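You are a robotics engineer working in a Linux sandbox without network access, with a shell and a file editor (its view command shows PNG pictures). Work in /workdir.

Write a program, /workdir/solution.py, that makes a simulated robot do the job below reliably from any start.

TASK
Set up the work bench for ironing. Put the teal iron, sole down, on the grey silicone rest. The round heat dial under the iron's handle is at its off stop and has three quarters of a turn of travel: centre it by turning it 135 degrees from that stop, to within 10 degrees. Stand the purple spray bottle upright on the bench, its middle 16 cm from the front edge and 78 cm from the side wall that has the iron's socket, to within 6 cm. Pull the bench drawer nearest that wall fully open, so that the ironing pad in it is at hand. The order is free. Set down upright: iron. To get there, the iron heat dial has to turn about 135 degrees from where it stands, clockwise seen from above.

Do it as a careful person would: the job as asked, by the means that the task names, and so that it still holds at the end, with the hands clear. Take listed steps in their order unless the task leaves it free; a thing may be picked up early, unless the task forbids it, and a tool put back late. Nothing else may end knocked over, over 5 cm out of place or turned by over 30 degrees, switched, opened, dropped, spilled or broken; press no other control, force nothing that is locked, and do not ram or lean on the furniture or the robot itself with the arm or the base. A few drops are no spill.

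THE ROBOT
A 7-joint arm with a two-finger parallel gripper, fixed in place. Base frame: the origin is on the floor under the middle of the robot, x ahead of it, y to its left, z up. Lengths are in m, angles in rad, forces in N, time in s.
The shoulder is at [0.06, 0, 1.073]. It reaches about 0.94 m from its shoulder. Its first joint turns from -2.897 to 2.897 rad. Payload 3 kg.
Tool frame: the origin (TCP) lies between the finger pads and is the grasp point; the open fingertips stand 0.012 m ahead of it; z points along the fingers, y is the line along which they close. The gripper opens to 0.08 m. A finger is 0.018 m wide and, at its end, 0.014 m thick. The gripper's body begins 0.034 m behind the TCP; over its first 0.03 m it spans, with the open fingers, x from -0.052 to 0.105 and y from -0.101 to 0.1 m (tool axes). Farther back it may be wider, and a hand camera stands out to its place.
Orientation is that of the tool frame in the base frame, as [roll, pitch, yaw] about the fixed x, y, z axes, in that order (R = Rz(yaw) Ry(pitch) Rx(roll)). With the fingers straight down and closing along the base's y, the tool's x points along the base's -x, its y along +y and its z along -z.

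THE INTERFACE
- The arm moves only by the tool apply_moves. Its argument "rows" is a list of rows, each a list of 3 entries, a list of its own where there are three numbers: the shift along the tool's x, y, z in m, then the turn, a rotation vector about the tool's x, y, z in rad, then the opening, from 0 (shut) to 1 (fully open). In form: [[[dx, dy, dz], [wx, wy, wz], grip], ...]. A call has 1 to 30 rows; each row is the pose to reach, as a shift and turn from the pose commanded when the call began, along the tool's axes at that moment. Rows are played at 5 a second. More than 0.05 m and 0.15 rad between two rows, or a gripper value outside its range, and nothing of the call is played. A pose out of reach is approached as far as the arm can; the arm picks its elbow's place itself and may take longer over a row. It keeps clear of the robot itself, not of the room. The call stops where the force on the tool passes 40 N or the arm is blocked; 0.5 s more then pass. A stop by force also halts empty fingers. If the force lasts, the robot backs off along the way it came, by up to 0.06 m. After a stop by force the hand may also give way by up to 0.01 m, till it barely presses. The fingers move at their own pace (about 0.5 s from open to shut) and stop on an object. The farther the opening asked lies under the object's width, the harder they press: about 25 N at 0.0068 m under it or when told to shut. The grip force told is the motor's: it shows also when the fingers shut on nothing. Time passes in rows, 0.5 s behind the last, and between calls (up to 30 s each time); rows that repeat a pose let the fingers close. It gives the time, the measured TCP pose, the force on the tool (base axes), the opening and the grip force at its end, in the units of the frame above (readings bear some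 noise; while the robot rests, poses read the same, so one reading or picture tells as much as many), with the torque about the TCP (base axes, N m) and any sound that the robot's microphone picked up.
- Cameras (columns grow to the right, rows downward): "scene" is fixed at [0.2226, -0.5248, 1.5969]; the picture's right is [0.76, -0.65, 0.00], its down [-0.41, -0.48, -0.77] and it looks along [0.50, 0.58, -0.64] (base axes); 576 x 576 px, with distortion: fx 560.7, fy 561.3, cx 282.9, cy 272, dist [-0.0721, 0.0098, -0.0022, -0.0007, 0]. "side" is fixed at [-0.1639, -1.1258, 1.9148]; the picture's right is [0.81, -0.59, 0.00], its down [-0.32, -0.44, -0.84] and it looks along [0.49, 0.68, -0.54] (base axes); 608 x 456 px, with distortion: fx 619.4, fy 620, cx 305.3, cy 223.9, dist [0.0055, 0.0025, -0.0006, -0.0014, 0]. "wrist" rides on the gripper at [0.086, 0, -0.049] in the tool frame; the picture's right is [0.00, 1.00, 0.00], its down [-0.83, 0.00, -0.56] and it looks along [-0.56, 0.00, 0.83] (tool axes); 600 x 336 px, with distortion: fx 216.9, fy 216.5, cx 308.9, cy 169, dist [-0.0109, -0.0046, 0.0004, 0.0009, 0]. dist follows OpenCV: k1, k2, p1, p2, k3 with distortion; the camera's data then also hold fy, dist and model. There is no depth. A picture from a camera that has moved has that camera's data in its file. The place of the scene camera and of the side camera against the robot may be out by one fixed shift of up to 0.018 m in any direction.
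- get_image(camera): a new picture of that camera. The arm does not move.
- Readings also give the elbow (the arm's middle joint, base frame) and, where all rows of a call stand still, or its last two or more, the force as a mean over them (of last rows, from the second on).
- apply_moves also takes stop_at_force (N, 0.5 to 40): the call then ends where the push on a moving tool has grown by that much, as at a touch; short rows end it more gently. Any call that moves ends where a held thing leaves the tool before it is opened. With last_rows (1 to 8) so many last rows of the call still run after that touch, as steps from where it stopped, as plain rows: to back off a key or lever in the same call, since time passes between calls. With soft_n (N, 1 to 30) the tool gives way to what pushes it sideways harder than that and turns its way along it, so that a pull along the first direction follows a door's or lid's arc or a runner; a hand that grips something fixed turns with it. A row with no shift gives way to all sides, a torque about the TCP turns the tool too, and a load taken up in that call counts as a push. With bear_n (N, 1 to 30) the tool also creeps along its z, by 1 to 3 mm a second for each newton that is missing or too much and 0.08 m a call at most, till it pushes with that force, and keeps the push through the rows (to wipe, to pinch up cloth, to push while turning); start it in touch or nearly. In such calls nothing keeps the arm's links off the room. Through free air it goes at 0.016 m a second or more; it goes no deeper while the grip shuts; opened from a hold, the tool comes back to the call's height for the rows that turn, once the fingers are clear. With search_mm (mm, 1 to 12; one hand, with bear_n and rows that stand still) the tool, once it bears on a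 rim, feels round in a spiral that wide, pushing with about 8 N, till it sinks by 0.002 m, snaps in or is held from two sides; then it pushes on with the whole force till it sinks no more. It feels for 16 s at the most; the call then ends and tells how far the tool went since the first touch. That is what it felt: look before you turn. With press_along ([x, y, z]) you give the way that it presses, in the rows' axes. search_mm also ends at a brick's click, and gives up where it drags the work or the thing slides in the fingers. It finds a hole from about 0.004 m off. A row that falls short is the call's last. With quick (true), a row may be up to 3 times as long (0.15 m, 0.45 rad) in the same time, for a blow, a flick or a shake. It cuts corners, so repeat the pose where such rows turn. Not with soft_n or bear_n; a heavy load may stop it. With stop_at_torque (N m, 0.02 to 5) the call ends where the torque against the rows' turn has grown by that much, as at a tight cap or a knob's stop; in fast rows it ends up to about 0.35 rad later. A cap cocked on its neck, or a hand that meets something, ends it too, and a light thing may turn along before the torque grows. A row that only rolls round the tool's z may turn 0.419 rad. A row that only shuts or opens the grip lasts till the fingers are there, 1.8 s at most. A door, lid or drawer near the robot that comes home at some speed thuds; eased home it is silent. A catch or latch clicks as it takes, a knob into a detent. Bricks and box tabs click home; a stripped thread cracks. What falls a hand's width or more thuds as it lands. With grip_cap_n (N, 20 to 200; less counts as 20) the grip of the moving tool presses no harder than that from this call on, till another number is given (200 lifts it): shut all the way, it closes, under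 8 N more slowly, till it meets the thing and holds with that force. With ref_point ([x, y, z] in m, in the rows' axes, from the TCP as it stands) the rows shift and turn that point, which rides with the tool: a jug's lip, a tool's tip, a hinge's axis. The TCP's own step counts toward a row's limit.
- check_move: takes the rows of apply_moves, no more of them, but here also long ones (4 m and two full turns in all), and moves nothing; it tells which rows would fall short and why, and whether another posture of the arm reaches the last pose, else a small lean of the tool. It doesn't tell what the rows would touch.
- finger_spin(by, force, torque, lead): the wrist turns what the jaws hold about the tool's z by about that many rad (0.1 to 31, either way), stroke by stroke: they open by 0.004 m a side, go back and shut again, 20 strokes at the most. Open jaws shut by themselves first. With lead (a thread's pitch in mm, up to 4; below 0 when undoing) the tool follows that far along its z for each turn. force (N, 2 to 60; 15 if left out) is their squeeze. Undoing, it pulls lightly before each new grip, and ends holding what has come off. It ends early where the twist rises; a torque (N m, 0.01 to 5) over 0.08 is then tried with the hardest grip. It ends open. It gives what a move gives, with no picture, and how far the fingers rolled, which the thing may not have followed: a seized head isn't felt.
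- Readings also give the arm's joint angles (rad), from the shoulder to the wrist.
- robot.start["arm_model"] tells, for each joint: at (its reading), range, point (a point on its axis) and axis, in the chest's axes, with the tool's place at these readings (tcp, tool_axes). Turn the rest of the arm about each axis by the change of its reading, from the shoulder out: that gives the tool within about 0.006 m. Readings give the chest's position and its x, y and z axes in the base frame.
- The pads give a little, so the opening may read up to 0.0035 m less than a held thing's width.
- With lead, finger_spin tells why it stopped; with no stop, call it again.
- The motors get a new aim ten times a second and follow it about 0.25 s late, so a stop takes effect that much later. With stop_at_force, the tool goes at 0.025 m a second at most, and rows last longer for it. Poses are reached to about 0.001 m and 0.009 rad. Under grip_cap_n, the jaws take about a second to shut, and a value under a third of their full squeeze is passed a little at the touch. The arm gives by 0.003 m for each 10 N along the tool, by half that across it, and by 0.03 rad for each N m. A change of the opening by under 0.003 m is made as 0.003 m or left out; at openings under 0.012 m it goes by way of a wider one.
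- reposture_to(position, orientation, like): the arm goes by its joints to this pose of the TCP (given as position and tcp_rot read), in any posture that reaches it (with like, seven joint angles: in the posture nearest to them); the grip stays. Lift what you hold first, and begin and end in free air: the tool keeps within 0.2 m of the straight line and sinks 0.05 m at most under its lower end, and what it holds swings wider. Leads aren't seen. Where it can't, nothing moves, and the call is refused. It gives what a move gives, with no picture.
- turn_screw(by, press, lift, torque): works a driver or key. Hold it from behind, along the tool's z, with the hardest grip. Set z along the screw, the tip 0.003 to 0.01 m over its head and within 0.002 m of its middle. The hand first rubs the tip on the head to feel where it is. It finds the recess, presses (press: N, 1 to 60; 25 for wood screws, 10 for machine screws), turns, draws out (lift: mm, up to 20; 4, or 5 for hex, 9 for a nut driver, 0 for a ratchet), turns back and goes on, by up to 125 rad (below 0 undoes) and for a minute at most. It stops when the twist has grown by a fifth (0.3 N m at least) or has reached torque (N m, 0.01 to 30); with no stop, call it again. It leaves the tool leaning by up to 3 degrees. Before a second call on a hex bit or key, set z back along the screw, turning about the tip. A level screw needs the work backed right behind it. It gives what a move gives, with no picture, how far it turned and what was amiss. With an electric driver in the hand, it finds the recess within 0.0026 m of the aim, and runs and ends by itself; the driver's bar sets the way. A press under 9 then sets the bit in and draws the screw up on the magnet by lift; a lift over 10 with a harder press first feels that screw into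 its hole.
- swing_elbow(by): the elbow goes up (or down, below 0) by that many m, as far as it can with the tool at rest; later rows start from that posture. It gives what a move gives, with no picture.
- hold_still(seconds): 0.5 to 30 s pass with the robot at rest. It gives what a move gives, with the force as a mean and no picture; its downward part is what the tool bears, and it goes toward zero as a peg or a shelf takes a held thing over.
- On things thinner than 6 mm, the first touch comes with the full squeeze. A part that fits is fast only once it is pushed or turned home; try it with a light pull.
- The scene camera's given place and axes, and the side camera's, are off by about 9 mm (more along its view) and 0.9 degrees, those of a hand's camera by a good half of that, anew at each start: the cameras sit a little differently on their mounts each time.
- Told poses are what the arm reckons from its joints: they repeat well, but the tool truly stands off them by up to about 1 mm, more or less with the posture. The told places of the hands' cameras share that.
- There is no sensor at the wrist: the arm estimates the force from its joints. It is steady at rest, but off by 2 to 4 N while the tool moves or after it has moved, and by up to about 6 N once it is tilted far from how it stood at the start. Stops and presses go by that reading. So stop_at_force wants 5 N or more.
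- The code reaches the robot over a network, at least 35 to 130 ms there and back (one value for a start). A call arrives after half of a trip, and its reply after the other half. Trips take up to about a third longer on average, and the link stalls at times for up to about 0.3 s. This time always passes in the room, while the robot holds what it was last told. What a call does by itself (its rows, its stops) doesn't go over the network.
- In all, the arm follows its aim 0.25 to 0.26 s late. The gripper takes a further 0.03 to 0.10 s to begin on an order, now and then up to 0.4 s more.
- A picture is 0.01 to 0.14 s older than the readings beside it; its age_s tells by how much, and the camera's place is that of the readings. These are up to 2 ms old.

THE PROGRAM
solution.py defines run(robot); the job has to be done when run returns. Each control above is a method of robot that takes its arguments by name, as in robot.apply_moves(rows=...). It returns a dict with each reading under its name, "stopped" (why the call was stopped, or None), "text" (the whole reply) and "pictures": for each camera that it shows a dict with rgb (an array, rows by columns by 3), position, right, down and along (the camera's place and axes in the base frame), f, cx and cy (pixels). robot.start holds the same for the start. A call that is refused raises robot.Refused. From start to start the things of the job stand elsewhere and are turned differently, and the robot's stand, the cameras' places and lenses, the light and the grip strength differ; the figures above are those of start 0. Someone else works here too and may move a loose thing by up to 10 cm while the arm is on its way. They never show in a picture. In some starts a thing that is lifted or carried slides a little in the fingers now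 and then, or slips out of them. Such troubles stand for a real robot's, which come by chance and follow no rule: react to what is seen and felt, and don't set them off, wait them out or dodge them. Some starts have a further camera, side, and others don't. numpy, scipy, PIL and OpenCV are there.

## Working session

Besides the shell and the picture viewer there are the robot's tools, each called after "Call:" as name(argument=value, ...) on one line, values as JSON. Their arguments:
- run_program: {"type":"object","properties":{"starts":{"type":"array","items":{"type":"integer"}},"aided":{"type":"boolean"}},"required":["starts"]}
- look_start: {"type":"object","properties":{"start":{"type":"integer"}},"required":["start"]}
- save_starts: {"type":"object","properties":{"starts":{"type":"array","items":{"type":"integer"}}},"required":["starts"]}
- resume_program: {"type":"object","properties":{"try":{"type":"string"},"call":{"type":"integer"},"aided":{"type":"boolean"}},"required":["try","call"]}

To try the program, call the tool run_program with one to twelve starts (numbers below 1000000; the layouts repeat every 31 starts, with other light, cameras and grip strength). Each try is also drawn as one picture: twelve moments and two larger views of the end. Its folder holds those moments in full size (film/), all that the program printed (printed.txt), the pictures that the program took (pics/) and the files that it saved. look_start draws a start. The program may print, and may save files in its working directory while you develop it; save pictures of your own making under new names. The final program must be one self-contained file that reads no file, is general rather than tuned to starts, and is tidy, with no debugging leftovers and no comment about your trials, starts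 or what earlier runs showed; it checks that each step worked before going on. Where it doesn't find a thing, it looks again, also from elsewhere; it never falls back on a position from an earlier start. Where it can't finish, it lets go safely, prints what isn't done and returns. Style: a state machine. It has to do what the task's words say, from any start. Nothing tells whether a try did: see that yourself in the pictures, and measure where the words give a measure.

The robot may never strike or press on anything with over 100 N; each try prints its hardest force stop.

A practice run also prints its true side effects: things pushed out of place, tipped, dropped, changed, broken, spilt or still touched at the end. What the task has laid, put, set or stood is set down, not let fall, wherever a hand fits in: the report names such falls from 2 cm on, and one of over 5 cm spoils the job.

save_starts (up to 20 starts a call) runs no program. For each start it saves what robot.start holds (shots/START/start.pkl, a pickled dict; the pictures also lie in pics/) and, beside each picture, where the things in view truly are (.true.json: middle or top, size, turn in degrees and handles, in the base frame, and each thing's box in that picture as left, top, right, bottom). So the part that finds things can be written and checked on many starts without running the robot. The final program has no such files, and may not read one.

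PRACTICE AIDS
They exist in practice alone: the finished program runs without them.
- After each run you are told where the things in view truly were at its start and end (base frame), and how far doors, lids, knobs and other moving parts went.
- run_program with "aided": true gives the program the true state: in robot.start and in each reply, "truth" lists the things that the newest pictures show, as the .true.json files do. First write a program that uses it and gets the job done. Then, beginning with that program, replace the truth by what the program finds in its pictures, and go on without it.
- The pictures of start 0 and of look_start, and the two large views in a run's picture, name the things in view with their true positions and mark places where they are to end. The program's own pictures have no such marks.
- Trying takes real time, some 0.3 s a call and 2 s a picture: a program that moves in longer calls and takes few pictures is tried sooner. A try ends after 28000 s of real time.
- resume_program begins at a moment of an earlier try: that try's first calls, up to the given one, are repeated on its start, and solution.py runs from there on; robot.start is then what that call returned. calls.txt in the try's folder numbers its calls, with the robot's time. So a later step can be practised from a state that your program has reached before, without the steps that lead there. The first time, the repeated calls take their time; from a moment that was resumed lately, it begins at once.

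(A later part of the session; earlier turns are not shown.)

Call:
run_program(starts=[249,252,254,257,262,264,266,268,270,271,274,277])

```text
start 249: the program ran to its end; ended at 241 s after 132 calls; force stops 0; side effects: none; picture: runs/027_start249/film.png
truly, at the start (base frame, m): iron middle [0.7, 0.48, 0.836], turned 90.0 degrees; silicone iron rest middle [0.7, 0.25, 0.766], turned 90.0 degrees; iron heat dial middle [0.7, 0.495, 0.839], turned to 0.0 degrees (shut 0.0, open 270.0); small spray bottle middle [0.661, -0.002, 0.872], turned -46.0 degrees; work bench top [0.88, -0.12, 0.76], turned 90.0 degrees; left bench drawer middle [0.612, 0.334, 0.632], slid to 0.0 (shut 0.0, open 0.33); bench light switch rocker middle [0.48, 0.645, 1.243], turned to 7.0 degrees (shut -7.0, open 7.0); door handle middle [0.093, 0.682, 1.0], turned to -0.0 degrees (shut 0.0, open 40.0); iron cord middle [0.601, 0.609, 0.946]
truly, at the end (base frame, m): iron middle [0.701, 0.248, 0.841], turned 1.0 degrees; silicone iron rest middle [0.7, 0.25, 0.766], turned 90.0 degrees; iron heat dial middle [0.716, 0.248, 0.845], turned to 131.8 degrees (shut 0.0, open 270.0); small spray bottle middle [0.578, -0.113, 0.872], turned -48.0 degrees; work bench top [0.88, -0.12, 0.76], turned 90.0 degrees; left bench drawer middle [0.328, 0.333, 0.632], slid to 0.2846 (shut 0.0, open 0.33); iron cord middle [0.763, 0.496, 0.922]; iron plug middle [0.73, 0.648, 1.3], turned 0.0 degrees
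truly, parts that move: iron heat dial turns from 0 (shut) to 270 (open) degrees: 0 at the start, 0 to 131.8 on the way, 131.8 at the end; left bench drawer slides from 0 (shut) to 330 (open) mm: 0 at the start, 0 to 284.9 on the way, 284.6 at the end; bench light switch rocker turns from -7 (shut) to 7 (open) degrees: 7 at the start, 7 to 7 on the way, 7 at the end; door handle turns from 0 (shut) to 40 (open) degrees: -0 at the start, -0 to -0 on the way, -0 at the end; small spray bottle trigger turns from 0 (shut) to 20 (open) degrees: -0 at the start, -0 to -0 on the way, -0 at the end; middle bench drawer slides from 0 (shut) to 330 (open) mm: 0 at the start, 0 to 0 on the way, 0 at the end; room door turns from 0 (shut) to 90 (open) degrees: 0 at the start, 0 to 0 on the way, 0 at the end
Not done: the drawer fully open (it stands 29 of 33 cm out, where its front meets the stand of the robot).

start 252: the program ran to its end; ended at 220 s after 129 calls; force stops 0; side effects: none; picture: runs/027_start252/film.png
truly, at the start (base frame, m): iron middle [0.806, -0.086, 0.836], turned 14.0 degrees; silicone iron rest middle [0.601, -0.248, 0.766], turned 45.0 degrees; iron heat dial middle [0.82, -0.082, 0.839], turned to 0.0 degrees (shut 0.0, open 270.0); small spray bottle middle [0.41, -0.327, 0.872], turned -160.0 degrees; work bench top [0.467, -0.636, 0.76], turned 45.0 degrees; left bench drawer middle [0.598, -0.127, 0.632], slid to 0.0 (shut 0.0, open 0.33); small spray bottle trigger middle [0.439, -0.317, 0.94], turned to -0.0 degrees (shut 0.0, open 20.0)
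truly, at the end (base frame, m): iron middle [0.601, -0.246, 0.841], turned -45.0 degrees; silicone iron rest middle [0.601, -0.247, 0.766], turned 45.0 degrees; iron heat dial middle [0.611, -0.257, 0.845], turned to 136.9 degrees (shut 0.0, open 270.0); small spray bottle middle [0.258, -0.431, 0.872], turned -165.0 degrees; work bench top [0.467, -0.636, 0.76], turned 45.0 degrees; left bench drawer middle [0.437, 0.035, 0.632], slid to 0.2282 (shut 0.0, open 0.33); bench light switch rocker middle [0.724, 0.187, 1.243], turned to 7.0 degrees (shut -7.0, open 7.0); iron cord middle [0.797, -0.098, 0.926]; iron plug middle [0.904, 0.013, 1.3], turned -45.0 degrees
truly, parts that move: iron heat dial turns from 0 (shut) to 270 (open) degrees: 0 at the start, 0 to 136.9 on the way, 136.9 at the end; left bench drawer slides from 0 (shut) to 330 (open) mm: 0 at the start, 0 to 228.4 on the way, 228.2 at the end; small spray bottle trigger turns from 0 (shut) to 20 (open) degrees: -0 at the start, -0 to -0 on the way, -0 at the end; bench light switch rocker turns from -7 (shut) to 7 (open) degrees: 7 at the start, 7 to 7 on the way, 7 at the end; middle bench drawer slides from 0 (shut) to 330 (open) mm: 0 at the start, 0 to 0 on the way, 0 at the end; door handle turns from 0 (shut) to 40 (open) degrees: -0 at the start, -0 to -0 on the way, -0 at the end
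Not done: the drawer fully open (it stands 23 of 33 cm out, where its front meets the stand of the robot).

start 254: the program ran to its end; ended at 219 s after 128 calls; force stops 0; side effects: none; picture: runs/027_start254/film.png
truly, at the start (base frame, m): iron middle [0.632, 0.5, 0.836], turned -159.0 degrees; silicone iron rest middle [0.6, 0.25, 0.766], turned 90.0 degrees; iron heat dial middle [0.618, 0.495, 0.839], turned to 0.0 degrees (shut 0.0, open 270.0); small spray bottle middle [0.517, -0.017, 0.872], turned 23.0 degrees; work bench top [0.78, -0.12, 0.76], turned 90.0 degrees; left bench drawer middle [0.512, 0.333, 0.632], slid to 0.0 (shut 0.0, open 0.33); small spray bottle trigger middle [0.489, -0.029, 0.94], turned to -0.0 degrees (shut 0.0, open 20.0)
truly, at the end (base frame, m): iron middle [0.599, 0.252, 0.841], turned 180.0 degrees; silicone iron rest middle [0.6, 0.25, 0.766], turned 90.0 degrees; iron heat dial middle [0.584, 0.252, 0.845], turned to 133.2 degrees (shut 0.0, open 270.0); small spray bottle middle [0.467, -0.122, 0.872], turned 20.0 degrees; work bench top [0.78, -0.12, 0.76], turned 90.0 degrees; left bench drawer middle [0.328, 0.333, 0.632], slid to 0.1848 (shut 0.0, open 0.33); iron cord middle [0.54, 0.493, 0.925]; bench light switch rocker middle [0.38, 0.645, 1.243], turned to 7.0 degrees (shut -7.0, open 7.0); iron plug middle [0.63, 0.648, 1.3], turned 0.0 degrees
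truly, parts that move: iron heat dial turns from 0 (shut) to 270 (open) degrees: 0 at the start, 0 to 133.2 on the way, 133.2 at the end; left bench drawer slides from 0 (shut) to 330 (open) mm: 0 at the start, 0 to 184.9 on the way, 184.8 at the end; small spray bottle trigger turns from 0 (shut) to 20 (open) degrees: -0 at the start, -0 to -0 on the way, -0 at the end; bench light switch rocker turns from -7 (shut) to 7 (open) degrees: 7 at the start, 7 to 7 on the way, 7 at the end; middle bench drawer slides from 0 (shut) to 330 (open) mm: 0 at the start, 0 to 0 on the way, 0 at the end; door handle turns from 0 (shut) to 40 (open) degrees: -0 at the start, -0 to -0 on the way, -0 at the end
Not done: the drawer fully open (it stands 19 of 33 cm out, where its front meets the stand of the robot).

start 257: the program ran to its end; ended at 202 s after 116 calls; force stops 0; side effects: none; picture: runs/027_start257/film.png
truly, at the start (base frame, m): iron middle [0.631, 0.599, 0.836], turned -178.0 degrees; silicone iron rest middle [0.607, 0.303, 0.766], turned -90.0 degrees; iron heat dial middle [0.616, 0.599, 0.839], turned to 0.0 degrees (shut 0.0, open 270.0); small spray bottle middle [0.509, 0.143, 0.872], turned -179.0 degrees; work bench top [0.78, -0.02, 0.76], turned 90.0 degrees; small spray bottle trigger middle [0.54, 0.144, 0.94], turned to -0.0 degrees (shut 0.0, open 20.0)
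truly, at the end (base frame, m): iron middle [0.61, 0.304, 0.841], turned -180.0 degrees; silicone iron rest middle [0.607, 0.303, 0.766], turned -90.0 degrees; iron heat dial middle [0.595, 0.303, 0.845], turned to 133.7 degrees (shut 0.0, open 270.0); small spray bottle middle [0.483, -0.026, 0.872], turned 178.0 degrees; work bench top [0.78, -0.02, 0.76], turned 90.0 degrees; left bench drawer middle [0.328, 0.433, 0.632], slid to 0.1847 (shut 0.0, open 0.33); iron cord middle [0.491, 0.558, 0.947]; bench light switch rocker middle [0.38, 0.745, 1.243], turned to 7.0 degrees (shut -7.0, open 7.0); iron plug middle [0.63, 0.748, 1.3], turned 0.0 degrees
truly, parts that move: iron heat dial turns from 0 (shut) to 270 (open) degrees: 0 at the start, 0 to 133.7 on the way, 133.7 at the end; small spray bottle trigger turns from 0 (shut) to 20 (open) degrees: -0 at the start, -0 to -0 on the way, -0 at the end; bench light switch rocker turns from -7 (shut) to 7 (open) degrees: 7 at the start, 7 to 7 on the way, 7 at the end; left bench drawer slides from 0 (shut) to 330 (open) mm: 0 at the start, 0 to 184.9 on the way, 184.7 at the end; middle bench drawer slides from 0 (shut) to 330 (open) mm: 0 at the start, 0 to 0 on the way, 0 at the end; door handle turns from 0 (shut) to 40 (open) degrees: -0 at the start, -0 to -0 on the way, -0 at the end
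Not done: the drawer fully open (it stands 19 of 33 cm out, where its front meets the stand of the robot).

start 262: the program ran to its end; ended at 217 s after 119 calls; force stops 0; side effects: none; picture: runs/027_start262/film.png
truly, at the start (base frame, m): iron middle [0.754, -0.052, 0.836], turned -59.0 degrees; silicone iron rest middle [0.601, -0.177, 0.766], turned 45.0 degrees; iron heat dial middle [0.762, -0.065, 0.839], turned to 0.0 degrees (shut 0.0, open 270.0); small spray bottle middle [0.431, -0.267, 0.872], turned 50.0 degrees; work bench top [0.467, -0.566, 0.76], turned 45.0 degrees; left bench drawer middle [0.598, -0.056, 0.632], slid to 0.0 (shut 0.0, open 0.33); small spray bottle trigger middle [0.412, -0.29, 0.94], turned to -0.0 degrees (shut 0.0, open 20.0); bench light switch rocker middle [0.724, 0.258, 1.243], turned to 7.0 degrees (shut -7.0, open 7.0)
truly, at the end (base frame, m): iron middle [0.6, -0.177, 0.842], turned -45.0 degrees; silicone iron rest middle [0.601, -0.177, 0.766], turned 45.0 degrees; iron heat dial middle [0.611, -0.187, 0.845], turned to 131.2 degrees (shut 0.0, open 270.0); small spray bottle middle [0.25, -0.367, 0.872], turned 49.0 degrees; work bench top [0.467, -0.566, 0.76], turned 45.0 degrees; left bench drawer middle [0.437, 0.105, 0.632], slid to 0.228 (shut 0.0, open 0.33); bench light switch rocker middle [0.724, 0.258, 1.243], turned to 7.0 degrees (shut -7.0, open 7.0); iron plug middle [0.904, 0.083, 1.3], turned -45.0 degrees; iron cord middle [0.846, -0.09, 0.927]
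truly, parts that move: iron heat dial turns from 0 (shut) to 270 (open) degrees: 0 at the start, 0 to 131.2 on the way, 131.2 at the end; left bench drawer slides from 0 (shut) to 330 (open) mm: 0 at the start, 0 to 228.4 on the way, 228 at the end; small spray bottle trigger turns from 0 (shut) to 20 (open) degrees: -0 at the start, -0 to -0 on the way, -0 at the end; bench light switch rocker turns from -7 (shut) to 7 (open) degrees: 7 at the start, 7 to 7 on the way, 7 at the end; middle bench drawer slides from 0 (shut) to 330 (open) mm: 0 at the start, 0 to 0 on the way, 0 at the end; door handle turns from 0 (shut) to 40 (open) degrees: -0 at the start, -0 to -0 on the way, -0 at the end
Not done: the drawer fully open (it stands 23 of 33 cm out, where its front meets the stand of the robot).

start 264: the program ran to its end; ended at 264 s after 150 calls; force stops 0; side effects: none; picture: runs/027_start264/film.png
truly, at the start (base frame, m): iron middle [0.814, -0.318, 0.836], turned -157.0 degrees; silicone iron rest middle [0.601, -0.46, 0.766], turned 45.0 degrees; iron heat dial middle [0.801, -0.324, 0.839], turned to 0.0 degrees (shut 0.0, open 270.0); small spray bottle middle [0.461, -0.547, 0.872], turned -59.0 degrees; work bench top [0.467, -0.849, 0.76], turned 45.0 degrees; left bench drawer middle [0.598, -0.339, 0.632], slid to 0.0 (shut 0.0, open 0.33); bench light switch rocker middle [0.724, -0.025, 1.243], turned to 7.0 degrees (shut -7.0, open 7.0); iron cord middle [0.774, -0.227, 0.921]; iron plug middle [0.904, -0.2, 1.3], turned -45.0 degrees; small spray bottle trigger middle [0.445, -0.521, 0.94], turned to -0.0 degrees (shut 0.0, open 20.0)
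truly, at the end (base frame, m): iron middle [0.599, -0.46, 0.842], turned 135.0 degrees; silicone iron rest middle [0.601, -0.46, 0.766], turned 45.0 degrees; iron heat dial middle [0.588, -0.449, 0.845], turned to 131.9 degrees (shut 0.0, open 270.0); small spray bottle middle [0.239, -0.633, 0.872], turned -65.0 degrees; work bench top [0.467, -0.849, 0.76], turned 45.0 degrees; left bench drawer middle [0.392, -0.133, 0.632], slid to 0.2912 (shut 0.0, open 0.33); iron cord middle [0.732, -0.237, 0.924]; bench light switch rocker middle [0.724, -0.025, 1.243], turned to 7.0 degrees (shut -7.0, open 7.0); iron plug middle [0.904, -0.2, 1.3], turned -45.0 degrees
truly, parts that move: iron heat dial turns from 0 (shut) to 270 (open) degrees: 0 at the start, 0 to 131.9 on the way, 131.9 at the end; left bench drawer slides from 0 (shut) to 330 (open) mm: 0 at the start, 0 to 292 on the way, 291.2 at the end; bench light switch rocker turns from -7 (shut) to 7 (open) degrees: 7 at the start, 7 to 7 on the way, 7 at the end; small spray bottle trigger turns from 0 (shut) to 20 (open) degrees: -0 at the start, -0 to -0 on the way, -0 at the end; middle bench drawer slides from 0 (shut) to 330 (open) mm: 0 at the start, 0 to 0 on the way, 0 at the end; door handle turns from 0 (shut) to 40 (open) degrees: -0 at the start, -0 to -0 on the way, -0 at the end; room door turns from 0 (shut) to 90 (open) degrees: 0 at the start, 0 to 0 on the way, 0 at the end
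Not done: the drawer fully open (it stands 29 of 33 cm out, where its front meets the stand of the robot).

start 266: the program ran to its end; ended at 215 s after 116 calls; force stops 0; side effects: none; picture: runs/027_start266/film.png
truly, at the start (base frame, m): iron middle [0.69, 0.599, 0.836], turned 92.0 degrees; silicone iron rest middle [0.7, 0.35, 0.766], turned 90.0 degrees; iron heat dial middle [0.689, 0.614, 0.839], turned to 0.0 degrees (shut 0.0, open 270.0); small spray bottle middle [0.632, 0.127, 0.872], turned 58.0 degrees; work bench top [0.88, -0.02, 0.76], turned 90.0 degrees; left bench drawer middle [0.612, 0.433, 0.632], slid to 0.0 (shut 0.0, open 0.33); small spray bottle trigger middle [0.616, 0.101, 0.94], turned to -0.0 degrees (shut 0.0, open 20.0)
truly, at the end (base frame, m): iron middle [0.697, 0.351, 0.841], turned 1.0 degrees; silicone iron rest middle [0.7, 0.35, 0.766], turned 90.0 degrees; iron heat dial middle [0.712, 0.351, 0.845], turned to 132.1 degrees (shut 0.0, open 270.0); small spray bottle middle [0.57, -0.024, 0.872], turned 55.0 degrees; work bench top [0.88, -0.02, 0.76], turned 90.0 degrees; left bench drawer middle [0.328, 0.433, 0.632], slid to 0.2847 (shut 0.0, open 0.33); bench light switch rocker middle [0.48, 0.745, 1.243], turned to 7.0 degrees (shut -7.0, open 7.0); iron cord middle [0.749, 0.601, 0.922]; iron plug middle [0.73, 0.748, 1.3], turned 0.0 degrees
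truly, parts that move: iron heat dial turns from 0 (shut) to 270 (open) degrees: 0 at the start, 0 to 132.1 on the way, 132.1 at the end; left bench drawer slides from 0 (shut) to 330 (open) mm: 0 at the start, 0 to 284.9 on the way, 284.7 at the end; small spray bottle trigger turns from 0 (shut) to 20 (open) degrees: -0 at the start, -0 to -0 on the way, -0 at the end; bench light switch rocker turns from -7 (shut) to 7 (open) degrees: 7 at the start, 7 to 7 on the way, 7 at the end; middle bench drawer slides from 0 (shut) to 330 (open) mm: 0 at the start, 0 to 0 on the way, 0 at the end; door handle turns from 0 (shut) to 40 (open) degrees: -0 at the start, -0 to -0 on the way, -0 at the end; room door turns from 0 (shut) to 90 (open) degrees: 0 at the start, 0 to 0 on the way, 0 at the end
Not done: the drawer fully open (it stands 28 of 33 cm out, where its front meets the stand of the robot).

start 268: the program ran to its end; ended at 219 s after 122 calls; force stops 0; side effects: none; picture: runs/027_start268/film.png
truly, at the start (base frame, m): iron middle [0.663, 0.638, 0.836], turned -169.0 degrees; silicone iron rest middle [0.606, 0.312, 0.766], turned -77.0 degrees; iron heat dial middle [0.648, 0.635, 0.839], turned to 0.0 degrees (shut 0.0, open 270.0); small spray bottle middle [0.54, 0.091, 0.872], turned 66.0 degrees; work bench top [0.78, -0.02, 0.76], turned 90.0 degrees; left bench drawer middle [0.512, 0.434, 0.632], slid to 0.0 (shut 0.0, open 0.33); small spray bottle trigger middle [0.528, 0.064, 0.94], turned to -0.0 degrees (shut 0.0, open 20.0)
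truly, at the end (base frame, m): iron middle [0.607, 0.314, 0.841], turned -165.0 degrees; silicone iron rest middle [0.606, 0.312, 0.766], turned -77.0 degrees; iron heat dial middle [0.593, 0.31, 0.845], turned to 138.3 degrees (shut 0.0, open 270.0); small spray bottle middle [0.472, -0.033, 0.872], turned 65.0 degrees; work bench top [0.78, -0.02, 0.76], turned 90.0 degrees; left bench drawer middle [0.328, 0.433, 0.632], slid to 0.1847 (shut 0.0, open 0.33); iron cord middle [0.492, 0.536, 0.956]; iron plug middle [0.63, 0.748, 1.3], turned 0.0 degrees
truly, parts that move: iron heat dial turns from 0 (shut) to 270 (open) degrees: 0 at the start, 0 to 138.3 on the way, 138.3 at the end; left bench drawer slides from 0 (shut) to 330 (open) mm: 0 at the start, 0 to 184.8 on the way, 184.7 at the end; small spray bottle trigger turns from 0 (shut) to 20 (open) degrees: -0 at the start, -0 to -0 on the way, -0 at the end; bench light switch rocker turns from -7 (shut) to 7 (open) degrees: 7 at the start, 7 to 7 on the way, 7 at the end; door handle turns from 0 (shut) to 40 (open) degrees: -0 at the start, -0 to -0 on the way, -0 at the end
Not done: the drawer fully open (it stands 19 of 33 cm out, where its front meets the stand of the robot).

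start 270: the program ran to its end; ended at 227 s after 129 calls; force stops 0; side effects: none; picture: runs/027_start270/film.png
truly, at the start (base frame, m): iron middle [0.592, 0.591, 0.836], turned -72.0 degrees; silicone iron rest middle [0.632, 0.285, 0.766], turned -86.0 degrees; iron heat dial middle [0.597, 0.577, 0.839], turned to 0.0 degrees (shut 0.0, open 270.0); small spray bottle middle [0.497, 0.102, 0.872], turned -114.0 degrees; left bench drawer middle [0.512, 0.433, 0.632], slid to 0.0 (shut 0.0, open 0.33); small spray bottle trigger middle [0.51, 0.13, 0.94], turned to -0.0 degrees (shut 0.0, open 20.0)
truly, at the end (base frame, m): iron middle [0.628, 0.285, 0.842], turned 4.0 degrees; silicone iron rest middle [0.632, 0.285, 0.766], turned -86.0 degrees; iron heat dial middle [0.643, 0.286, 0.845], turned to 134.3 degrees (shut 0.0, open 270.0); small spray bottle middle [0.482, -0.018, 0.872], turned -114.0 degrees; work bench top [0.78, -0.02, 0.76], turned 90.0 degrees; left bench drawer middle [0.328, 0.433, 0.632], slid to 0.1848 (shut 0.0, open 0.33); bench light switch rocker middle [0.38, 0.745, 1.243], turned to 7.0 degrees (shut -7.0, open 7.0); iron plug middle [0.63, 0.748, 1.3], turned 0.0 degrees; iron cord middle [0.714, 0.571, 0.928]
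truly, parts that move: iron heat dial turns from 0 (shut) to 270 (open) degrees: 0 at the start, 0 to 134.3 on the way, 134.3 at the end; left bench drawer slides from 0 (shut) to 330 (open) mm: 0 at the start, 0 to 184.9 on the way, 184.8 at the end; small spray bottle trigger turns from 0 (shut) to 20 (open) degrees: -0 at the start, -0 to -0 on the way, -0 at the end; bench light switch rocker turns from -7 (shut) to 7 (open) degrees: 7 at the start, 7 to 7 on the way, 7 at the end; middle bench drawer slides from 0 (shut) to 330 (open) mm: 0 at the start, 0 to 0 on the way, 0 at the end; door handle turns from 0 (shut) to 40 (open) degrees: -0 at the start, -0 to -0 on the way, -0 at the end
Not done: the drawer fully open (it stands 19 of 33 cm out, where its front meets the stand of the robot).

start 271: the program ran to its end; ended at 216 s after 122 calls; force stops 0; side effects: none; picture: runs/027_start271/film.png
truly, at the start (base frame, m): iron middle [0.614, 0.597, 0.836], turned 156.0 degrees; silicone iron rest middle [0.6, 0.35, 0.766], turned 90.0 degrees; iron heat dial middle [0.6, 0.603, 0.839], turned to 0.0 degrees (shut 0.0, open 270.0); small spray bottle middle [0.494, 0.121, 0.872], turned 132.0 degrees; work bench top [0.78, -0.02, 0.76], turned 90.0 degrees; left bench drawer middle [0.512, 0.434, 0.632], slid to 0.0 (shut 0.0, open 0.33); small spray bottle trigger middle [0.514, 0.098, 0.94], turned to -0.0 degrees (shut 0.0, open 20.0); bench light switch rocker middle [0.38, 0.745, 1.243], turned to 7.0 degrees (shut -7.0, open 7.0)
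truly, at the end (base frame, m): iron middle [0.599, 0.352, 0.841], turned 180.0 degrees; silicone iron rest middle [0.6, 0.35, 0.766], turned 90.0 degrees; iron heat dial middle [0.584, 0.352, 0.845], turned to 134.5 degrees (shut 0.0, open 270.0); small spray bottle middle [0.473, -0.031, 0.872], turned 135.0 degrees; work bench top [0.78, -0.02, 0.76], turned 90.0 degrees; left bench drawer middle [0.328, 0.433, 0.632], slid to 0.1847 (shut 0.0, open 0.33); iron cord middle [0.465, 0.571, 0.961]; bench light switch rocker middle [0.38, 0.745, 1.243], turned to 7.0 degrees (shut -7.0, open 7.0); iron plug middle [0.63, 0.748, 1.3], turned 0.0 degrees
truly, parts that move: iron heat dial turns from 0 (shut) to 270 (open) degrees: 0 at the start, 0 to 134.5 on the way, 134.5 at the end; left bench drawer slides from 0 (shut) to 330 (open) mm: 0 at the start, 0 to 184.8 on the way, 184.7 at the end; small spray bottle trigger turns from 0 (shut) to 20 (open) degrees: -0 at the start, -0 to -0 on the way, -0 at the end; bench light switch rocker turns from -7 (shut) to 7 (open) degrees: 7 at the start, 7 to 7 on the way, 7 at the end; middle bench drawer slides from 0 (shut) to 330 (open) mm: 0 at the start, 0 to 0 on the way, 0 at the end; door handle turns from 0 (shut) to 40 (open) degrees: -0 at the start, -0 to -0 on the way, -0 at the end
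Not done: the drawer fully open (it stands 19 of 33 cm out, where its front meets the stand of the robot).

start 274: the program ran to its end; ended at 241 s after 134 calls; force stops 0; side effects: none; picture: runs/027_start274/film.png
truly, at the start (base frame, m): iron middle [0.696, 0.506, 0.836], turned -90.0 degrees; silicone iron rest middle [0.7, 0.25, 0.766], turned 90.0 degrees; iron heat dial middle [0.696, 0.491, 0.839], turned to 0.0 degrees (shut 0.0, open 270.0); small spray bottle middle [0.671, -0.016, 0.872], turned 111.0 degrees; work bench top [0.88, -0.12, 0.76], turned 90.0 degrees; left bench drawer middle [0.612, 0.334, 0.632], slid to 0.0 (shut 0.0, open 0.33); small spray bottle trigger middle [0.682, -0.044, 0.94], turned to -0.0 degrees (shut 0.0, open 20.0)
truly, at the end (base frame, m): iron middle [0.698, 0.251, 0.842], turned -180.0 degrees; silicone iron rest middle [0.7, 0.25, 0.766], turned 90.0 degrees; iron heat dial middle [0.684, 0.251, 0.845], turned to 130.4 degrees (shut 0.0, open 270.0); small spray bottle middle [0.573, -0.126, 0.872], turned 110.0 degrees; work bench top [0.88, -0.12, 0.76], turned 90.0 degrees; left bench drawer middle [0.328, 0.333, 0.632], slid to 0.2847 (shut 0.0, open 0.33); iron cord middle [0.685, 0.394, 0.98]; bench light switch rocker middle [0.48, 0.645, 1.243], turned to 7.0 degrees (shut -7.0, open 7.0); iron plug middle [0.73, 0.648, 1.3], turned 0.0 degrees
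truly, parts that move: iron heat dial turns from 0 (shut) to 270 (open) degrees: 0 at the start, 0 to 130.4 on the way, 130.4 at the end; left bench drawer slides from 0 (shut) to 330 (open) mm: 0 at the start, 0 to 284.8 on the way, 284.7 at the end; small spray bottle trigger turns from 0 (shut) to 20 (open) degrees: -0 at the start, -0 to -0 on the way, -0 at the end; bench light switch rocker turns from -7 (shut) to 7 (open) degrees: 7 at the start, 7 to 7 on the way, 7 at the end; middle bench drawer slides from 0 (shut) to 330 (open) mm: 0 at the start, 0 to 0 on the way, 0 at the end; door handle turns from 0 (shut) to 40 (open) degrees: -0 at the start, -0 to -0 on the way, -0 at the end; room door turns from 0 (shut) to 90 (open) degrees: 0 at the start, 0 to 0 on the way, 0 at the end
Not done: the drawer fully open (it stands 29 of 33 cm out, where its front meets the stand of the robot).

start 277: the program ran to its end; ended at 202 s after 116 calls; force stops 0; side effects: none; picture: runs/027_start277/film.png
truly, at the start (base frame, m): iron middle [0.645, 0.568, 0.836], turned -8.0 degrees; silicone iron rest middle [0.6, 0.25, 0.766], turned 90.0 degrees; iron heat dial middle [0.66, 0.566, 0.839], turned to 0.0 degrees (shut 0.0, open 270.0); small spray bottle middle [0.563, 0.089, 0.872], turned -172.0 degrees; work bench top [0.78, -0.12, 0.76], turned 90.0 degrees; left bench drawer middle [0.512, 0.334, 0.632], slid to 0.0 (shut 0.0, open 0.33); small spray bottle trigger middle [0.594, 0.093, 0.94], turned to -0.0 degrees (shut 0.0, open 20.0)
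truly, at the end (base frame, m): iron middle [0.597, 0.255, 0.841], turned -2.0 degrees; silicone iron rest middle [0.6, 0.25, 0.766], turned 90.0 degrees; iron heat dial middle [0.612, 0.254, 0.845], turned to 135.6 degrees (shut 0.0, open 270.0); small spray bottle middle [0.484, -0.119, 0.872], turned -175.0 degrees; work bench top [0.78, -0.12, 0.76], turned 90.0 degrees; left bench drawer middle [0.328, 0.333, 0.632], slid to 0.1846 (shut 0.0, open 0.33); bench light switch rocker middle [0.38, 0.645, 1.243], turned to 7.0 degrees (shut -7.0, open 7.0); iron cord middle [0.692, 0.467, 0.938]; iron plug middle [0.63, 0.648, 1.3], turned 0.0 degrees
truly, parts that move: iron heat dial turns from 0 (shut) to 270 (open) degrees: 0 at the start, 0 to 135.6 on the way, 135.6 at the end; left bench drawer slides from 0 (shut) to 330 (open) mm: 0 at the start, 0 to 184.8 on the way, 184.6 at the end; small spray bottle trigger turns from 0 (shut) to 20 (open) degrees: -0 at the start, -0 to -0 on the way, -0 at the end; bench light switch rocker turns from -7 (shut) to 7 (open) degrees: 7 at the start, 7 to 7 on the way, 7 at the end; door handle turns from 0 (shut) to 40 (open) degrees: -0 at the start, -0 to -0 on the way, -0 at the end
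Not done: the drawer fully open (it stands 19 of 33 cm out, where its front meets the stand of the robot).
```

View /workdir/runs/027_start271/film.png

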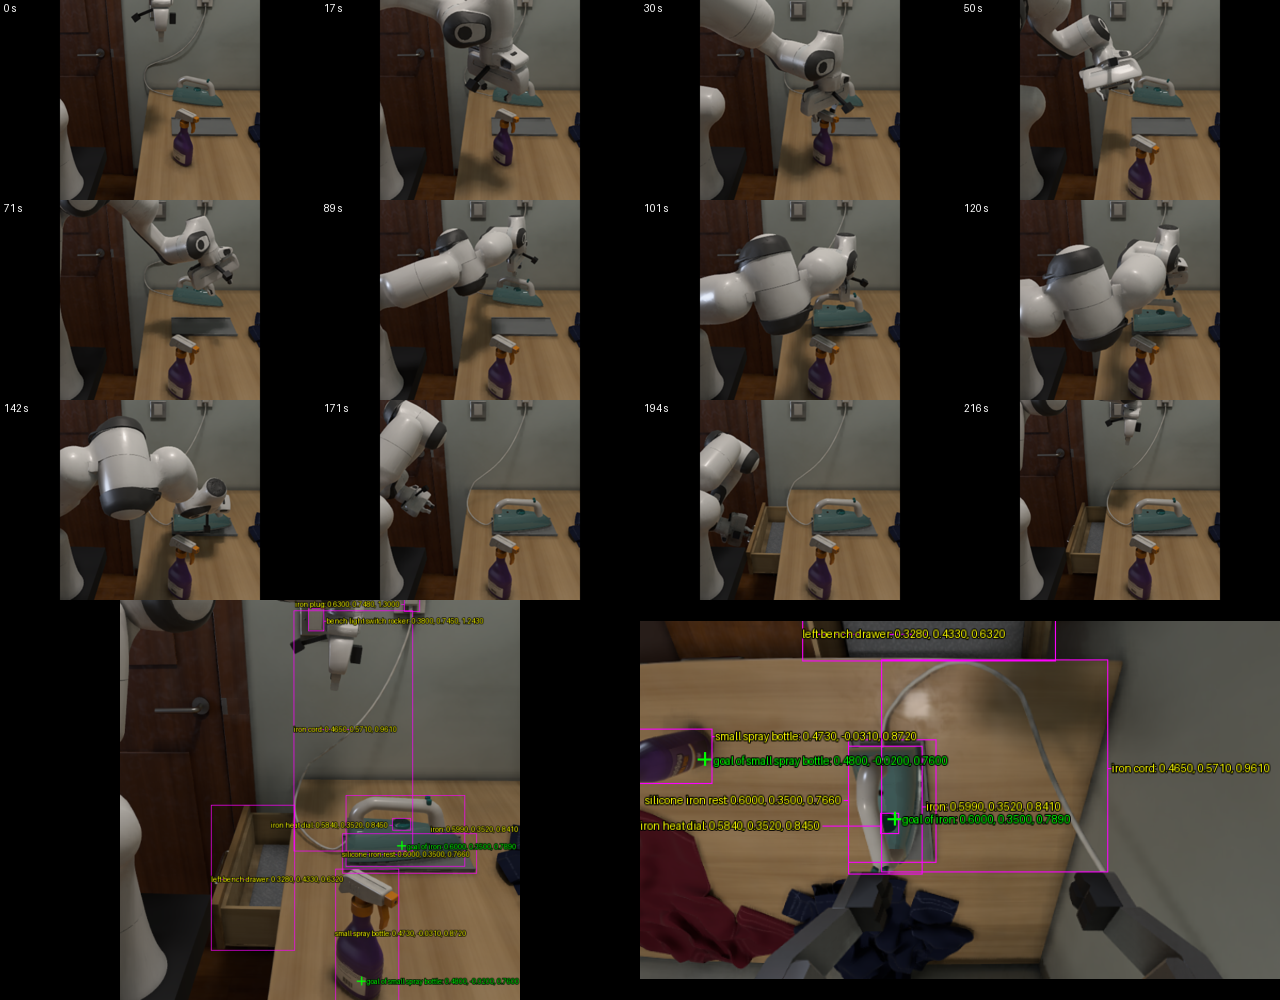

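Call:
run_program(starts=[278,248,250,251,253,255,256,258,259])

```text
start 278: the program ran to its end; ended at 263 s after 148 calls; force stops 0; side effects: none; picture: runs/028_start278/film.png
truly, at the start (base frame, m): iron middle [0.654, 0.592, 0.836], turned -132.0 degrees; silicone iron rest middle [0.65, 0.3, 0.766], turned 90.0 degrees; iron heat dial middle [0.644, 0.581, 0.839], turned to 0.0 degrees (shut 0.0, open 270.0); small spray bottle middle [0.616, 0.15, 0.872], turned 82.0 degrees; work bench top [0.83, -0.07, 0.76], turned 90.0 degrees; left bench drawer middle [0.562, 0.384, 0.632], slid to 0.0 (shut 0.0, open 0.33); small spray bottle trigger middle [0.612, 0.119, 0.94], turned to -0.0 degrees (shut 0.0, open 20.0)
truly, at the end (base frame, m): iron middle [0.649, 0.302, 0.841], turned 180.0 degrees; silicone iron rest middle [0.65, 0.3, 0.766], turned 90.0 degrees; iron heat dial middle [0.635, 0.302, 0.845], turned to 130.6 degrees (shut 0.0, open 270.0); small spray bottle middle [0.533, -0.069, 0.872], turned 77.0 degrees; work bench top [0.83, -0.07, 0.76], turned 90.0 degrees; left bench drawer middle [0.328, 0.383, 0.632], slid to 0.2346 (shut 0.0, open 0.33); iron cord middle [0.575, 0.549, 0.925]; bench light switch rocker middle [0.43, 0.695, 1.243], turned to 7.0 degrees (shut -7.0, open 7.0); iron plug middle [0.68, 0.698, 1.3], turned 0.0 degrees
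truly, parts that move: iron heat dial turns from 0 (shut) to 270 (open) degrees: 0 at the start, 0 to 130.6 on the way, 130.6 at the end; left bench drawer slides from 0 (shut) to 330 (open) mm: 0 at the start, 0 to 234.9 on the way, 234.6 at the end; small spray bottle trigger turns from 0 (shut) to 20 (open) degrees: -0 at the start, -0 to -0 on the way, -0 at the end; bench light switch rocker turns from -7 (shut) to 7 (open) degrees: 7 at the start, 7 to 7 on the way, 7 at the end; middle bench drawer slides from 0 (shut) to 330 (open) mm: 0 at the start, 0 to 0 on the way, 0 at the end; door handle turns from 0 (shut) to 40 (open) degrees: -0 at the start, -0 to -0 on the way, -0 at the end
iron: the iron slipped or caught on the way
Not done: the drawer fully open (it stands 24 of 33 cm out, where its front meets the stand of the robot).

start 248: the program ran to its end; ended at 294 s after 164 calls; force stops 0; side effects: none; picture: runs/028_start248/film.png
truly, at the start (base frame, m): iron middle [0.917, 0.263, 0.836], turned 149.0 degrees; silicone iron rest middle [0.9, 0.05, 0.766], turned 90.0 degrees; iron heat dial middle [0.904, 0.271, 0.839], turned to 0.0 degrees (shut 0.0, open 270.0); small spray bottle middle [0.823, -0.228, 0.872], turned 132.0 degrees; work bench top [1.08, -0.32, 0.76], turned 90.0 degrees; left bench drawer middle [0.812, 0.133, 0.632], slid to 0.0 (shut 0.0, open 0.33)
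truly, at the end (base frame, m): iron middle [0.899, 0.053, 0.841], turned -178.0 degrees; silicone iron rest middle [0.9, 0.05, 0.766], turned 90.0 degrees; iron heat dial middle [0.884, 0.052, 0.845], turned to 132.4 degrees (shut 0.0, open 270.0); small spray bottle middle [0.779, -0.335, 0.872], turned 130.0 degrees; work bench top [1.08, -0.32, 0.76], turned 90.0 degrees; left bench drawer middle [0.483, 0.133, 0.632], slid to 0.3291 (shut 0.0, open 0.33); iron cord middle [0.769, 0.267, 0.962]; bench light switch rocker middle [0.68, 0.445, 1.243], turned to 7.0 degrees (shut -7.0, open 7.0); iron plug middle [0.93, 0.448, 1.3], turned 0.0 degrees
truly, parts that move: iron heat dial turns from 0 (shut) to 270 (open) degrees: 0 at the start, 0 to 139.9 on the way, 132.4 at the end; left bench drawer slides from 0 (shut) to 330 (open) mm: 0 at the start, 0 to 330 on the way, 329.1 at the end; small spray bottle trigger turns from 0 (shut) to 20 (open) degrees: -0 at the start, -0 to -0 on the way, -0 at the end; bench light switch rocker turns from -7 (shut) to 7 (open) degrees: 7 at the start, 7 to 7 on the way, 7 at the end; middle bench drawer slides from 0 (shut) to 330 (open) mm: 0 at the start, 0 to 0 on the way, 0 at the end; door handle turns from 0 (shut) to 40 (open) degrees: -0 at the start, -0 to -0 on the way, -0 at the end
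The bench is set up for ironing.

start 250: the program ran to its end; ended at 208 s after 116 calls; force stops 0; side effects: none; picture: runs/028_start250/film.png
truly, at the start (base frame, m): iron middle [0.764, 0.466, 0.836], turned 13.0 degrees; silicone iron rest middle [0.812, 0.259, 0.766], turned -99.0 degrees; iron heat dial middle [0.779, 0.469, 0.839], turned to 0.0 degrees (shut 0.0, open 270.0); small spray bottle middle [0.716, 0.023, 0.872], turned 56.0 degrees; work bench top [0.98, -0.12, 0.76], turned 90.0 degrees; left bench drawer middle [0.712, 0.333, 0.632], slid to 0.0 (shut 0.0, open 0.33); small spray bottle trigger middle [0.699, -0.002, 0.94], turned to -0.0 degrees (shut 0.0, open 20.0)
truly, at the end (base frame, m): iron middle [0.809, 0.261, 0.842], turned -9.0 degrees; silicone iron rest middle [0.812, 0.259, 0.766], turned -99.0 degrees; iron heat dial middle [0.824, 0.259, 0.845], turned to 135.4 degrees (shut 0.0, open 270.0); small spray bottle middle [0.673, -0.139, 0.872], turned 51.0 degrees; work bench top [0.98, -0.12, 0.76], turned 90.0 degrees; left bench drawer middle [0.382, 0.333, 0.632], slid to 0.33 (shut 0.0, open 0.33); bench light switch rocker middle [0.58, 0.645, 1.243], turned to 7.0 degrees (shut -7.0, open 7.0); iron cord middle [0.92, 0.464, 0.934]
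truly, parts that move: iron heat dial turns from 0 (shut) to 270 (open) degrees: 0 at the start, 0 to 135.4 on the way, 135.4 at the end; left bench drawer slides from 0 (shut) to 330 (open) mm: 0 at the start, 0 to 330 on the way, 330 at the end; small spray bottle trigger turns from 0 (shut) to 20 (open) degrees: -0 at the start, -0 to -0 on the way, -0 at the end; bench light switch rocker turns from -7 (shut) to 7 (open) degrees: 7 at the start, 7 to 7 on the way, 7 at the end; middle bench drawer slides from 0 (shut) to 330 (open) mm: 0 at the start, 0 to 0 on the way, 0 at the end; door handle turns from 0 (shut) to 40 (open) degrees: -0 at the start, -0 to -0 on the way, -0 at the end; room door turns from 0 (shut) to 90 (open) degrees: 0 at the start, 0 to 0 on the way, 0 at the end
The bench is set up for ironing.

start 251: the program ran to its end; ended at 241 s after 136 calls; force stops 0; side effects: none; picture: runs/028_start251/film.png
truly, at the start (base frame, m): iron middle [0.746, 0.514, 0.836], turned -5.0 degrees; silicone iron rest middle [0.758, 0.236, 0.766], turned -48.0 degrees; iron heat dial middle [0.761, 0.513, 0.839], turned to 0.0 degrees (shut 0.0, open 270.0); small spray bottle middle [0.729, -0.001, 0.872], turned 96.0 degrees; work bench top [0.93, -0.17, 0.76], turned 90.0 degrees; left bench drawer middle [0.662, 0.283, 0.632], slid to 0.0 (shut 0.0, open 0.33); small spray bottle trigger middle [0.732, -0.032, 0.94], turned to -0.0 degrees (shut 0.0, open 20.0)
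truly, at the end (base frame, m): iron middle [0.754, 0.233, 0.841], turned 41.0 degrees; silicone iron rest middle [0.758, 0.236, 0.766], turned -48.0 degrees; iron heat dial middle [0.765, 0.243, 0.845], turned to 139.7 degrees (shut 0.0, open 270.0); small spray bottle middle [0.634, -0.189, 0.872], turned 94.0 degrees; work bench top [0.93, -0.17, 0.76], turned 90.0 degrees; left bench drawer middle [0.332, 0.283, 0.632], slid to 0.33 (shut 0.0, open 0.33); bench light switch rocker middle [0.53, 0.595, 1.243], turned to 7.0 degrees (shut -7.0, open 7.0); iron cord middle [0.782, 0.491, 0.928]; iron plug middle [0.78, 0.598, 1.3], turned 0.0 degrees
truly, parts that move: iron heat dial turns from 0 (shut) to 270 (open) degrees: 0 at the start, 0 to 139.7 on the way, 139.7 at the end; left bench drawer slides from 0 (shut) to 330 (open) mm: 0 at the start, 0 to 330 on the way, 330 at the end; small spray bottle trigger turns from 0 (shut) to 20 (open) degrees: -0 at the start, -0 to -0 on the way, -0 at the end; bench light switch rocker turns from -7 (shut) to 7 (open) degrees: 7 at the start, 7 to 7 on the way, 7 at the end; middle bench drawer slides from 0 (shut) to 330 (open) mm: 0 at the start, 0 to 0 on the way, 0 at the end; door handle turns from 0 (shut) to 40 (open) degrees: -0 at the start, -0 to -0 on the way, -0 at the end; room door turns from 0 (shut) to 90 (open) degrees: 0 at the start, 0 to 0 on the way, 0 at the end
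The bench is set up for ironing.

start 253: the program ran to its end; ended at 216 s after 117 calls; force stops 0; side effects: none; picture: runs/028_start253/film.png
truly, at the start (base frame, m): iron middle [0.916, -0.055, 0.836], turned -173.0 degrees; silicone iron rest middle [0.713, -0.321, 0.766], turned 42.0 degrees; iron heat dial middle [0.902, -0.057, 0.839], turned to 0.0 degrees (shut 0.0, open 270.0); small spray bottle middle [0.465, -0.351, 0.872], turned -4.0 degrees; work bench top [0.608, -0.636, 0.76], turned 45.0 degrees; left bench drawer middle [0.739, -0.127, 0.632], slid to 0.0 (shut 0.0, open 0.33); small spray bottle trigger middle [0.434, -0.349, 0.94], turned to -0.0 degrees (shut 0.0, open 20.0)
truly, at the end (base frame, m): iron middle [0.715, -0.32, 0.841], turned 132.0 degrees; silicone iron rest middle [0.713, -0.321, 0.766], turned 42.0 degrees; iron heat dial middle [0.705, -0.309, 0.845], turned to 133.8 degrees (shut 0.0, open 270.0); small spray bottle middle [0.38, -0.421, 0.872], turned -7.0 degrees; work bench top [0.608, -0.636, 0.76], turned 45.0 degrees; left bench drawer middle [0.506, 0.107, 0.632], slid to 0.33 (shut 0.0, open 0.33); iron cord middle [0.854, -0.061, 0.93]; bench light switch rocker middle [0.866, 0.187, 1.243], turned to 7.0 degrees (shut -7.0, open 7.0); iron plug middle [1.045, 0.013, 1.3], turned -45.0 degrees
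truly, parts that move: iron heat dial turns from 0 (shut) to 270 (open) degrees: 0 at the start, 0 to 133.8 on the way, 133.8 at the end; left bench drawer slides from 0 (shut) to 330 (open) mm: 0 at the start, 0 to 330 on the way, 330 at the end; small spray bottle trigger turns from 0 (shut) to 20 (open) degrees: -0 at the start, -0 to -0 on the way, -0 at the end; bench light switch rocker turns from -7 (shut) to 7 (open) degrees: 7 at the start, 7 to 7 on the way, 7 at the end; middle bench drawer slides from 0 (shut) to 330 (open) mm: 0 at the start, 0 to 0 on the way, 0 at the end; door handle turns from 0 (shut) to 40 (open) degrees: -0 at the start, -0 to -0 on the way, -0 at the end; room door turns from 0 (shut) to 90 (open) degrees: 0 at the start, 0 to 0 on the way, 0 at the end
The bench is set up for ironing.

start 255: the program ran to its end; ended at 311 s after 167 calls; force stops 0; side effects: none; picture: runs/028_start255/film.png
truly, at the start (base frame, m): iron middle [0.878, 0.329, 0.836], turned -69.0 degrees; silicone iron rest middle [0.9, 0.05, 0.766], turned 90.0 degrees; iron heat dial middle [0.883, 0.315, 0.839], turned to 0.0 degrees (shut 0.0, open 270.0); small spray bottle middle [0.816, -0.089, 0.872], turned 43.0 degrees; work bench top [1.08, -0.32, 0.76], turned 90.0 degrees; left bench drawer middle [0.812, 0.133, 0.632], slid to 0.0 (shut 0.0, open 0.33); bench light switch rocker middle [0.68, 0.445, 1.243], turned to 7.0 degrees (shut -7.0, open 7.0); door handle middle [0.293, 0.482, 1.0], turned to -0.0 degrees (shut 0.0, open 40.0)
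truly, at the end (base frame, m): iron middle [0.896, 0.049, 0.841], turned 177.0 degrees; silicone iron rest middle [0.9, 0.05, 0.766], turned 90.0 degrees; iron heat dial middle [0.882, 0.05, 0.845], turned to 134.1 degrees (shut 0.0, open 270.0); small spray bottle middle [0.778, -0.334, 0.872], turned 34.0 degrees; work bench top [1.08, -0.32, 0.76], turned 90.0 degrees; left bench drawer middle [0.482, 0.133, 0.632], slid to 0.33 (shut 0.0, open 0.33); iron cord middle [0.853, 0.194, 0.981]; bench light switch rocker middle [0.68, 0.445, 1.243], turned to 7.0 degrees (shut -7.0, open 7.0); door handle middle [0.293, 0.482, 1.0], turned to -0.0 degrees (shut 0.0, open 40.0); iron plug middle [0.93, 0.448, 1.3], turned 0.0 degrees
truly, parts that move: iron heat dial turns from 0 (shut) to 270 (open) degrees: 0 at the start, 0 to 134.1 on the way, 134.1 at the end; left bench drawer slides from 0 (shut) to 330 (open) mm: 0 at the start, 0 to 330 on the way, 330 at the end; bench light switch rocker turns from -7 (shut) to 7 (open) degrees: 7 at the start, 7 to 7 on the way, 7 at the end; door handle turns from 0 (shut) to 40 (open) degrees: -0 at the start, -0 to -0 on the way, -0 at the end; small spray bottle trigger turns from 0 (shut) to 20 (open) degrees: -0 at the start, -0 to -0 on the way, -0 at the end; middle bench drawer slides from 0 (shut) to 330 (open) mm: 0 at the start, 0 to 0 on the way, 0 at the end; room door turns from 0 (shut) to 90 (open) degrees: 0 at the start, 0 to 0 on the way, 0 at the end
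The bench is set up for ironing.

start 256: the program ran to its end; ended at 220 s after 121 calls; force stops 0; side effects: none; picture: runs/028_start256/film.png
truly, at the start (base frame, m): iron middle [0.777, 0.469, 0.836], turned -4.0 degrees; silicone iron rest middle [0.823, 0.192, 0.766], turned -92.0 degrees; iron heat dial middle [0.792, 0.468, 0.839], turned to 0.0 degrees (shut 0.0, open 270.0); small spray bottle middle [0.723, 0.029, 0.872], turned -127.0 degrees; work bench top [0.98, -0.12, 0.76], turned 90.0 degrees; left bench drawer middle [0.712, 0.334, 0.632], slid to 0.0 (shut 0.0, open 0.33); latch bolt middle [0.292, 0.682, 1.0], slid to -0.0 (shut 0.0, open 0.014); bench light switch rocker middle [0.58, 0.645, 1.243], turned to 7.0 degrees (shut -7.0, open 7.0); door handle middle [0.193, 0.682, 1.0], turned to -0.0 degrees (shut 0.0, open 40.0)
truly, at the end (base frame, m): iron middle [0.82, 0.194, 0.842], turned -2.0 degrees; silicone iron rest middle [0.823, 0.192, 0.766], turned -92.0 degrees; iron heat dial middle [0.835, 0.194, 0.845], turned to 135.0 degrees (shut 0.0, open 270.0); small spray bottle middle [0.678, -0.115, 0.872], turned -133.0 degrees; work bench top [0.98, -0.12, 0.76], turned 90.0 degrees; left bench drawer middle [0.382, 0.333, 0.632], slid to 0.33 (shut 0.0, open 0.33); bench light switch rocker middle [0.58, 0.645, 1.243], turned to 7.0 degrees (shut -7.0, open 7.0); iron plug middle [0.83, 0.648, 1.3], turned 0.0 degrees; iron cord middle [0.93, 0.443, 0.943]
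truly, parts that move: iron heat dial turns from 0 (shut) to 270 (open) degrees: 0 at the start, 0 to 135 on the way, 135 at the end; left bench drawer slides from 0 (shut) to 330 (open) mm: 0 at the start, 0 to 330 on the way, 330 at the end; latch bolt slides from 0 (shut) to 14 (open) mm: -0 at the start, -0 to -0 on the way, -0 at the end; bench light switch rocker turns from -7 (shut) to 7 (open) degrees: 7 at the start, 7 to 7 on the way, 7 at the end; door handle turns from 0 (shut) to 40 (open) degrees: -0 at the start, -0 to -0 on the way, -0 at the end; small spray bottle trigger turns from 0 (shut) to 20 (open) degrees: -0 at the start, -0 to -0 on the way, -0 at the end; middle bench drawer slides from 0 (shut) to 330 (open) mm: 0 at the start, 0 to 0 on the way, 0 at the end; room door turns from 0 (shut) to 90 (open) degrees: 0 at the start, 0 to 0 on the way, 0 at the end
The bench is set up for ironing.

start 258: the program ran to its end; ended at 220 s after 119 calls; force stops 0; side effects: none; picture: runs/028_start258/film.png
truly, at the start (base frame, m): iron middle [0.745, 0.456, 0.836], turned 37.0 degrees; silicone iron rest middle [0.729, 0.223, 0.766], turned -91.0 degrees; iron heat dial middle [0.757, 0.465, 0.839], turned to 0.0 degrees (shut 0.0, open 270.0); small spray bottle middle [0.687, -0.071, 0.872], turned -98.0 degrees; work bench top [0.93, -0.17, 0.76], turned 90.0 degrees; left bench drawer middle [0.662, 0.283, 0.632], slid to 0.0 (shut 0.0, open 0.33); small spray bottle trigger middle [0.692, -0.04, 0.94], turned to -0.0 degrees (shut 0.0, open 20.0)
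truly, at the end (base frame, m): iron middle [0.726, 0.221, 0.841], turned -2.0 degrees; silicone iron rest middle [0.729, 0.223, 0.766], turned -91.0 degrees; iron heat dial middle [0.741, 0.22, 0.845], turned to 131.1 degrees (shut 0.0, open 270.0); small spray bottle middle [0.633, -0.173, 0.872], turned -103.0 degrees; work bench top [0.93, -0.17, 0.76], turned 90.0 degrees; left bench drawer middle [0.332, 0.283, 0.632], slid to 0.33 (shut 0.0, open 0.33); bench light switch rocker middle [0.53, 0.595, 1.243], turned to 7.0 degrees (shut -7.0, open 7.0); iron cord middle [0.802, 0.435, 0.935]; iron plug middle [0.78, 0.598, 1.3], turned 0.0 degrees
truly, parts that move: iron heat dial turns from 0 (shut) to 270 (open) degrees: 0 at the start, 0 to 131.1 on the way, 131.1 at the end; left bench drawer slides from 0 (shut) to 330 (open) mm: 0 at the start, 0 to 330 on the way, 330 at the end; small spray bottle trigger turns from 0 (shut) to 20 (open) degrees: -0 at the start, -0 to -0 on the way, -0 at the end; bench light switch rocker turns from -7 (shut) to 7 (open) degrees: 7 at the start, 7 to 7 on the way, 7 at the end; middle bench drawer slides from 0 (shut) to 330 (open) mm: 0 at the start, 0 to 0 on the way, 0 at the end; door handle turns from 0 (shut) to 40 (open) degrees: -0 at the start, -0 to -0 on the way, -0 at the end; room door turns from 0 (shut) to 90 (open) degrees: 0 at the start, 0 to 0 on the way, 0 at the end
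The bench is set up for ironing.

start 259: the program ran to its end; ended at 267 s after 146 calls; force stops 0; side effects: none; picture: runs/028_start259/film.png
truly, at the start (base frame, m): iron middle [0.841, -0.135, 0.836], turned -55.0 degrees; silicone iron rest middle [0.685, -0.371, 0.766], turned 138.0 degrees; iron heat dial middle [0.849, -0.147, 0.839], turned to 0.0 degrees (shut 0.0, open 270.0); small spray bottle middle [0.422, -0.506, 0.872], turned -30.0 degrees; work bench top [0.537, -0.707, 0.76], turned 45.0 degrees; left bench drawer middle [0.669, -0.198, 0.632], slid to 0.0 (shut 0.0, open 0.33); bench light switch rocker middle [0.795, 0.116, 1.243], turned to 7.0 degrees (shut -7.0, open 7.0)
truly, at the end (base frame, m): iron middle [0.685, -0.373, 0.841], turned 47.0 degrees; silicone iron rest middle [0.685, -0.372, 0.766], turned 138.0 degrees; iron heat dial middle [0.695, -0.362, 0.845], turned to 129.8 degrees (shut 0.0, open 270.0); small spray bottle middle [0.319, -0.489, 0.872], turned -32.0 degrees; work bench top [0.537, -0.707, 0.76], turned 45.0 degrees; left bench drawer middle [0.437, 0.035, 0.632], slid to 0.3282 (shut 0.0, open 0.33); bench light switch rocker middle [0.795, 0.116, 1.243], turned to 7.0 degrees (shut -7.0, open 7.0); iron cord middle [0.877, -0.077, 0.926]; iron plug middle [0.974, -0.058, 1.3], turned -45.0 degrees
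truly, parts that move: iron heat dial turns from 0 (shut) to 270 (open) degrees: 0 at the start, 0 to 129.8 on the way, 129.8 at the end; left bench drawer slides from 0 (shut) to 330 (open) mm: 0 at the start, 0 to 328.4 on the way, 328.2 at the end; bench light switch rocker turns from -7 (shut) to 7 (open) degrees: 7 at the start, 7 to 7 on the way, 7 at the end; small spray bottle trigger turns from 0 (shut) to 20 (open) degrees: -0 at the start, -0 to -0 on the way, -0 at the end; middle bench drawer slides from 0 (shut) to 330 (open) mm: 0 at the start, 0 to 0 on the way, 0 at the end; door handle turns from 0 (shut) to 40 (open) degrees: -0 at the start, -0 to -0 on the way, -0 at the end; room door turns from 0 (shut) to 90 (open) degrees: 0 at the start, 0 to 0 on the way, 0 at the end
iron: the iron slipped or caught on the way
The bench is set up for ironing.
```

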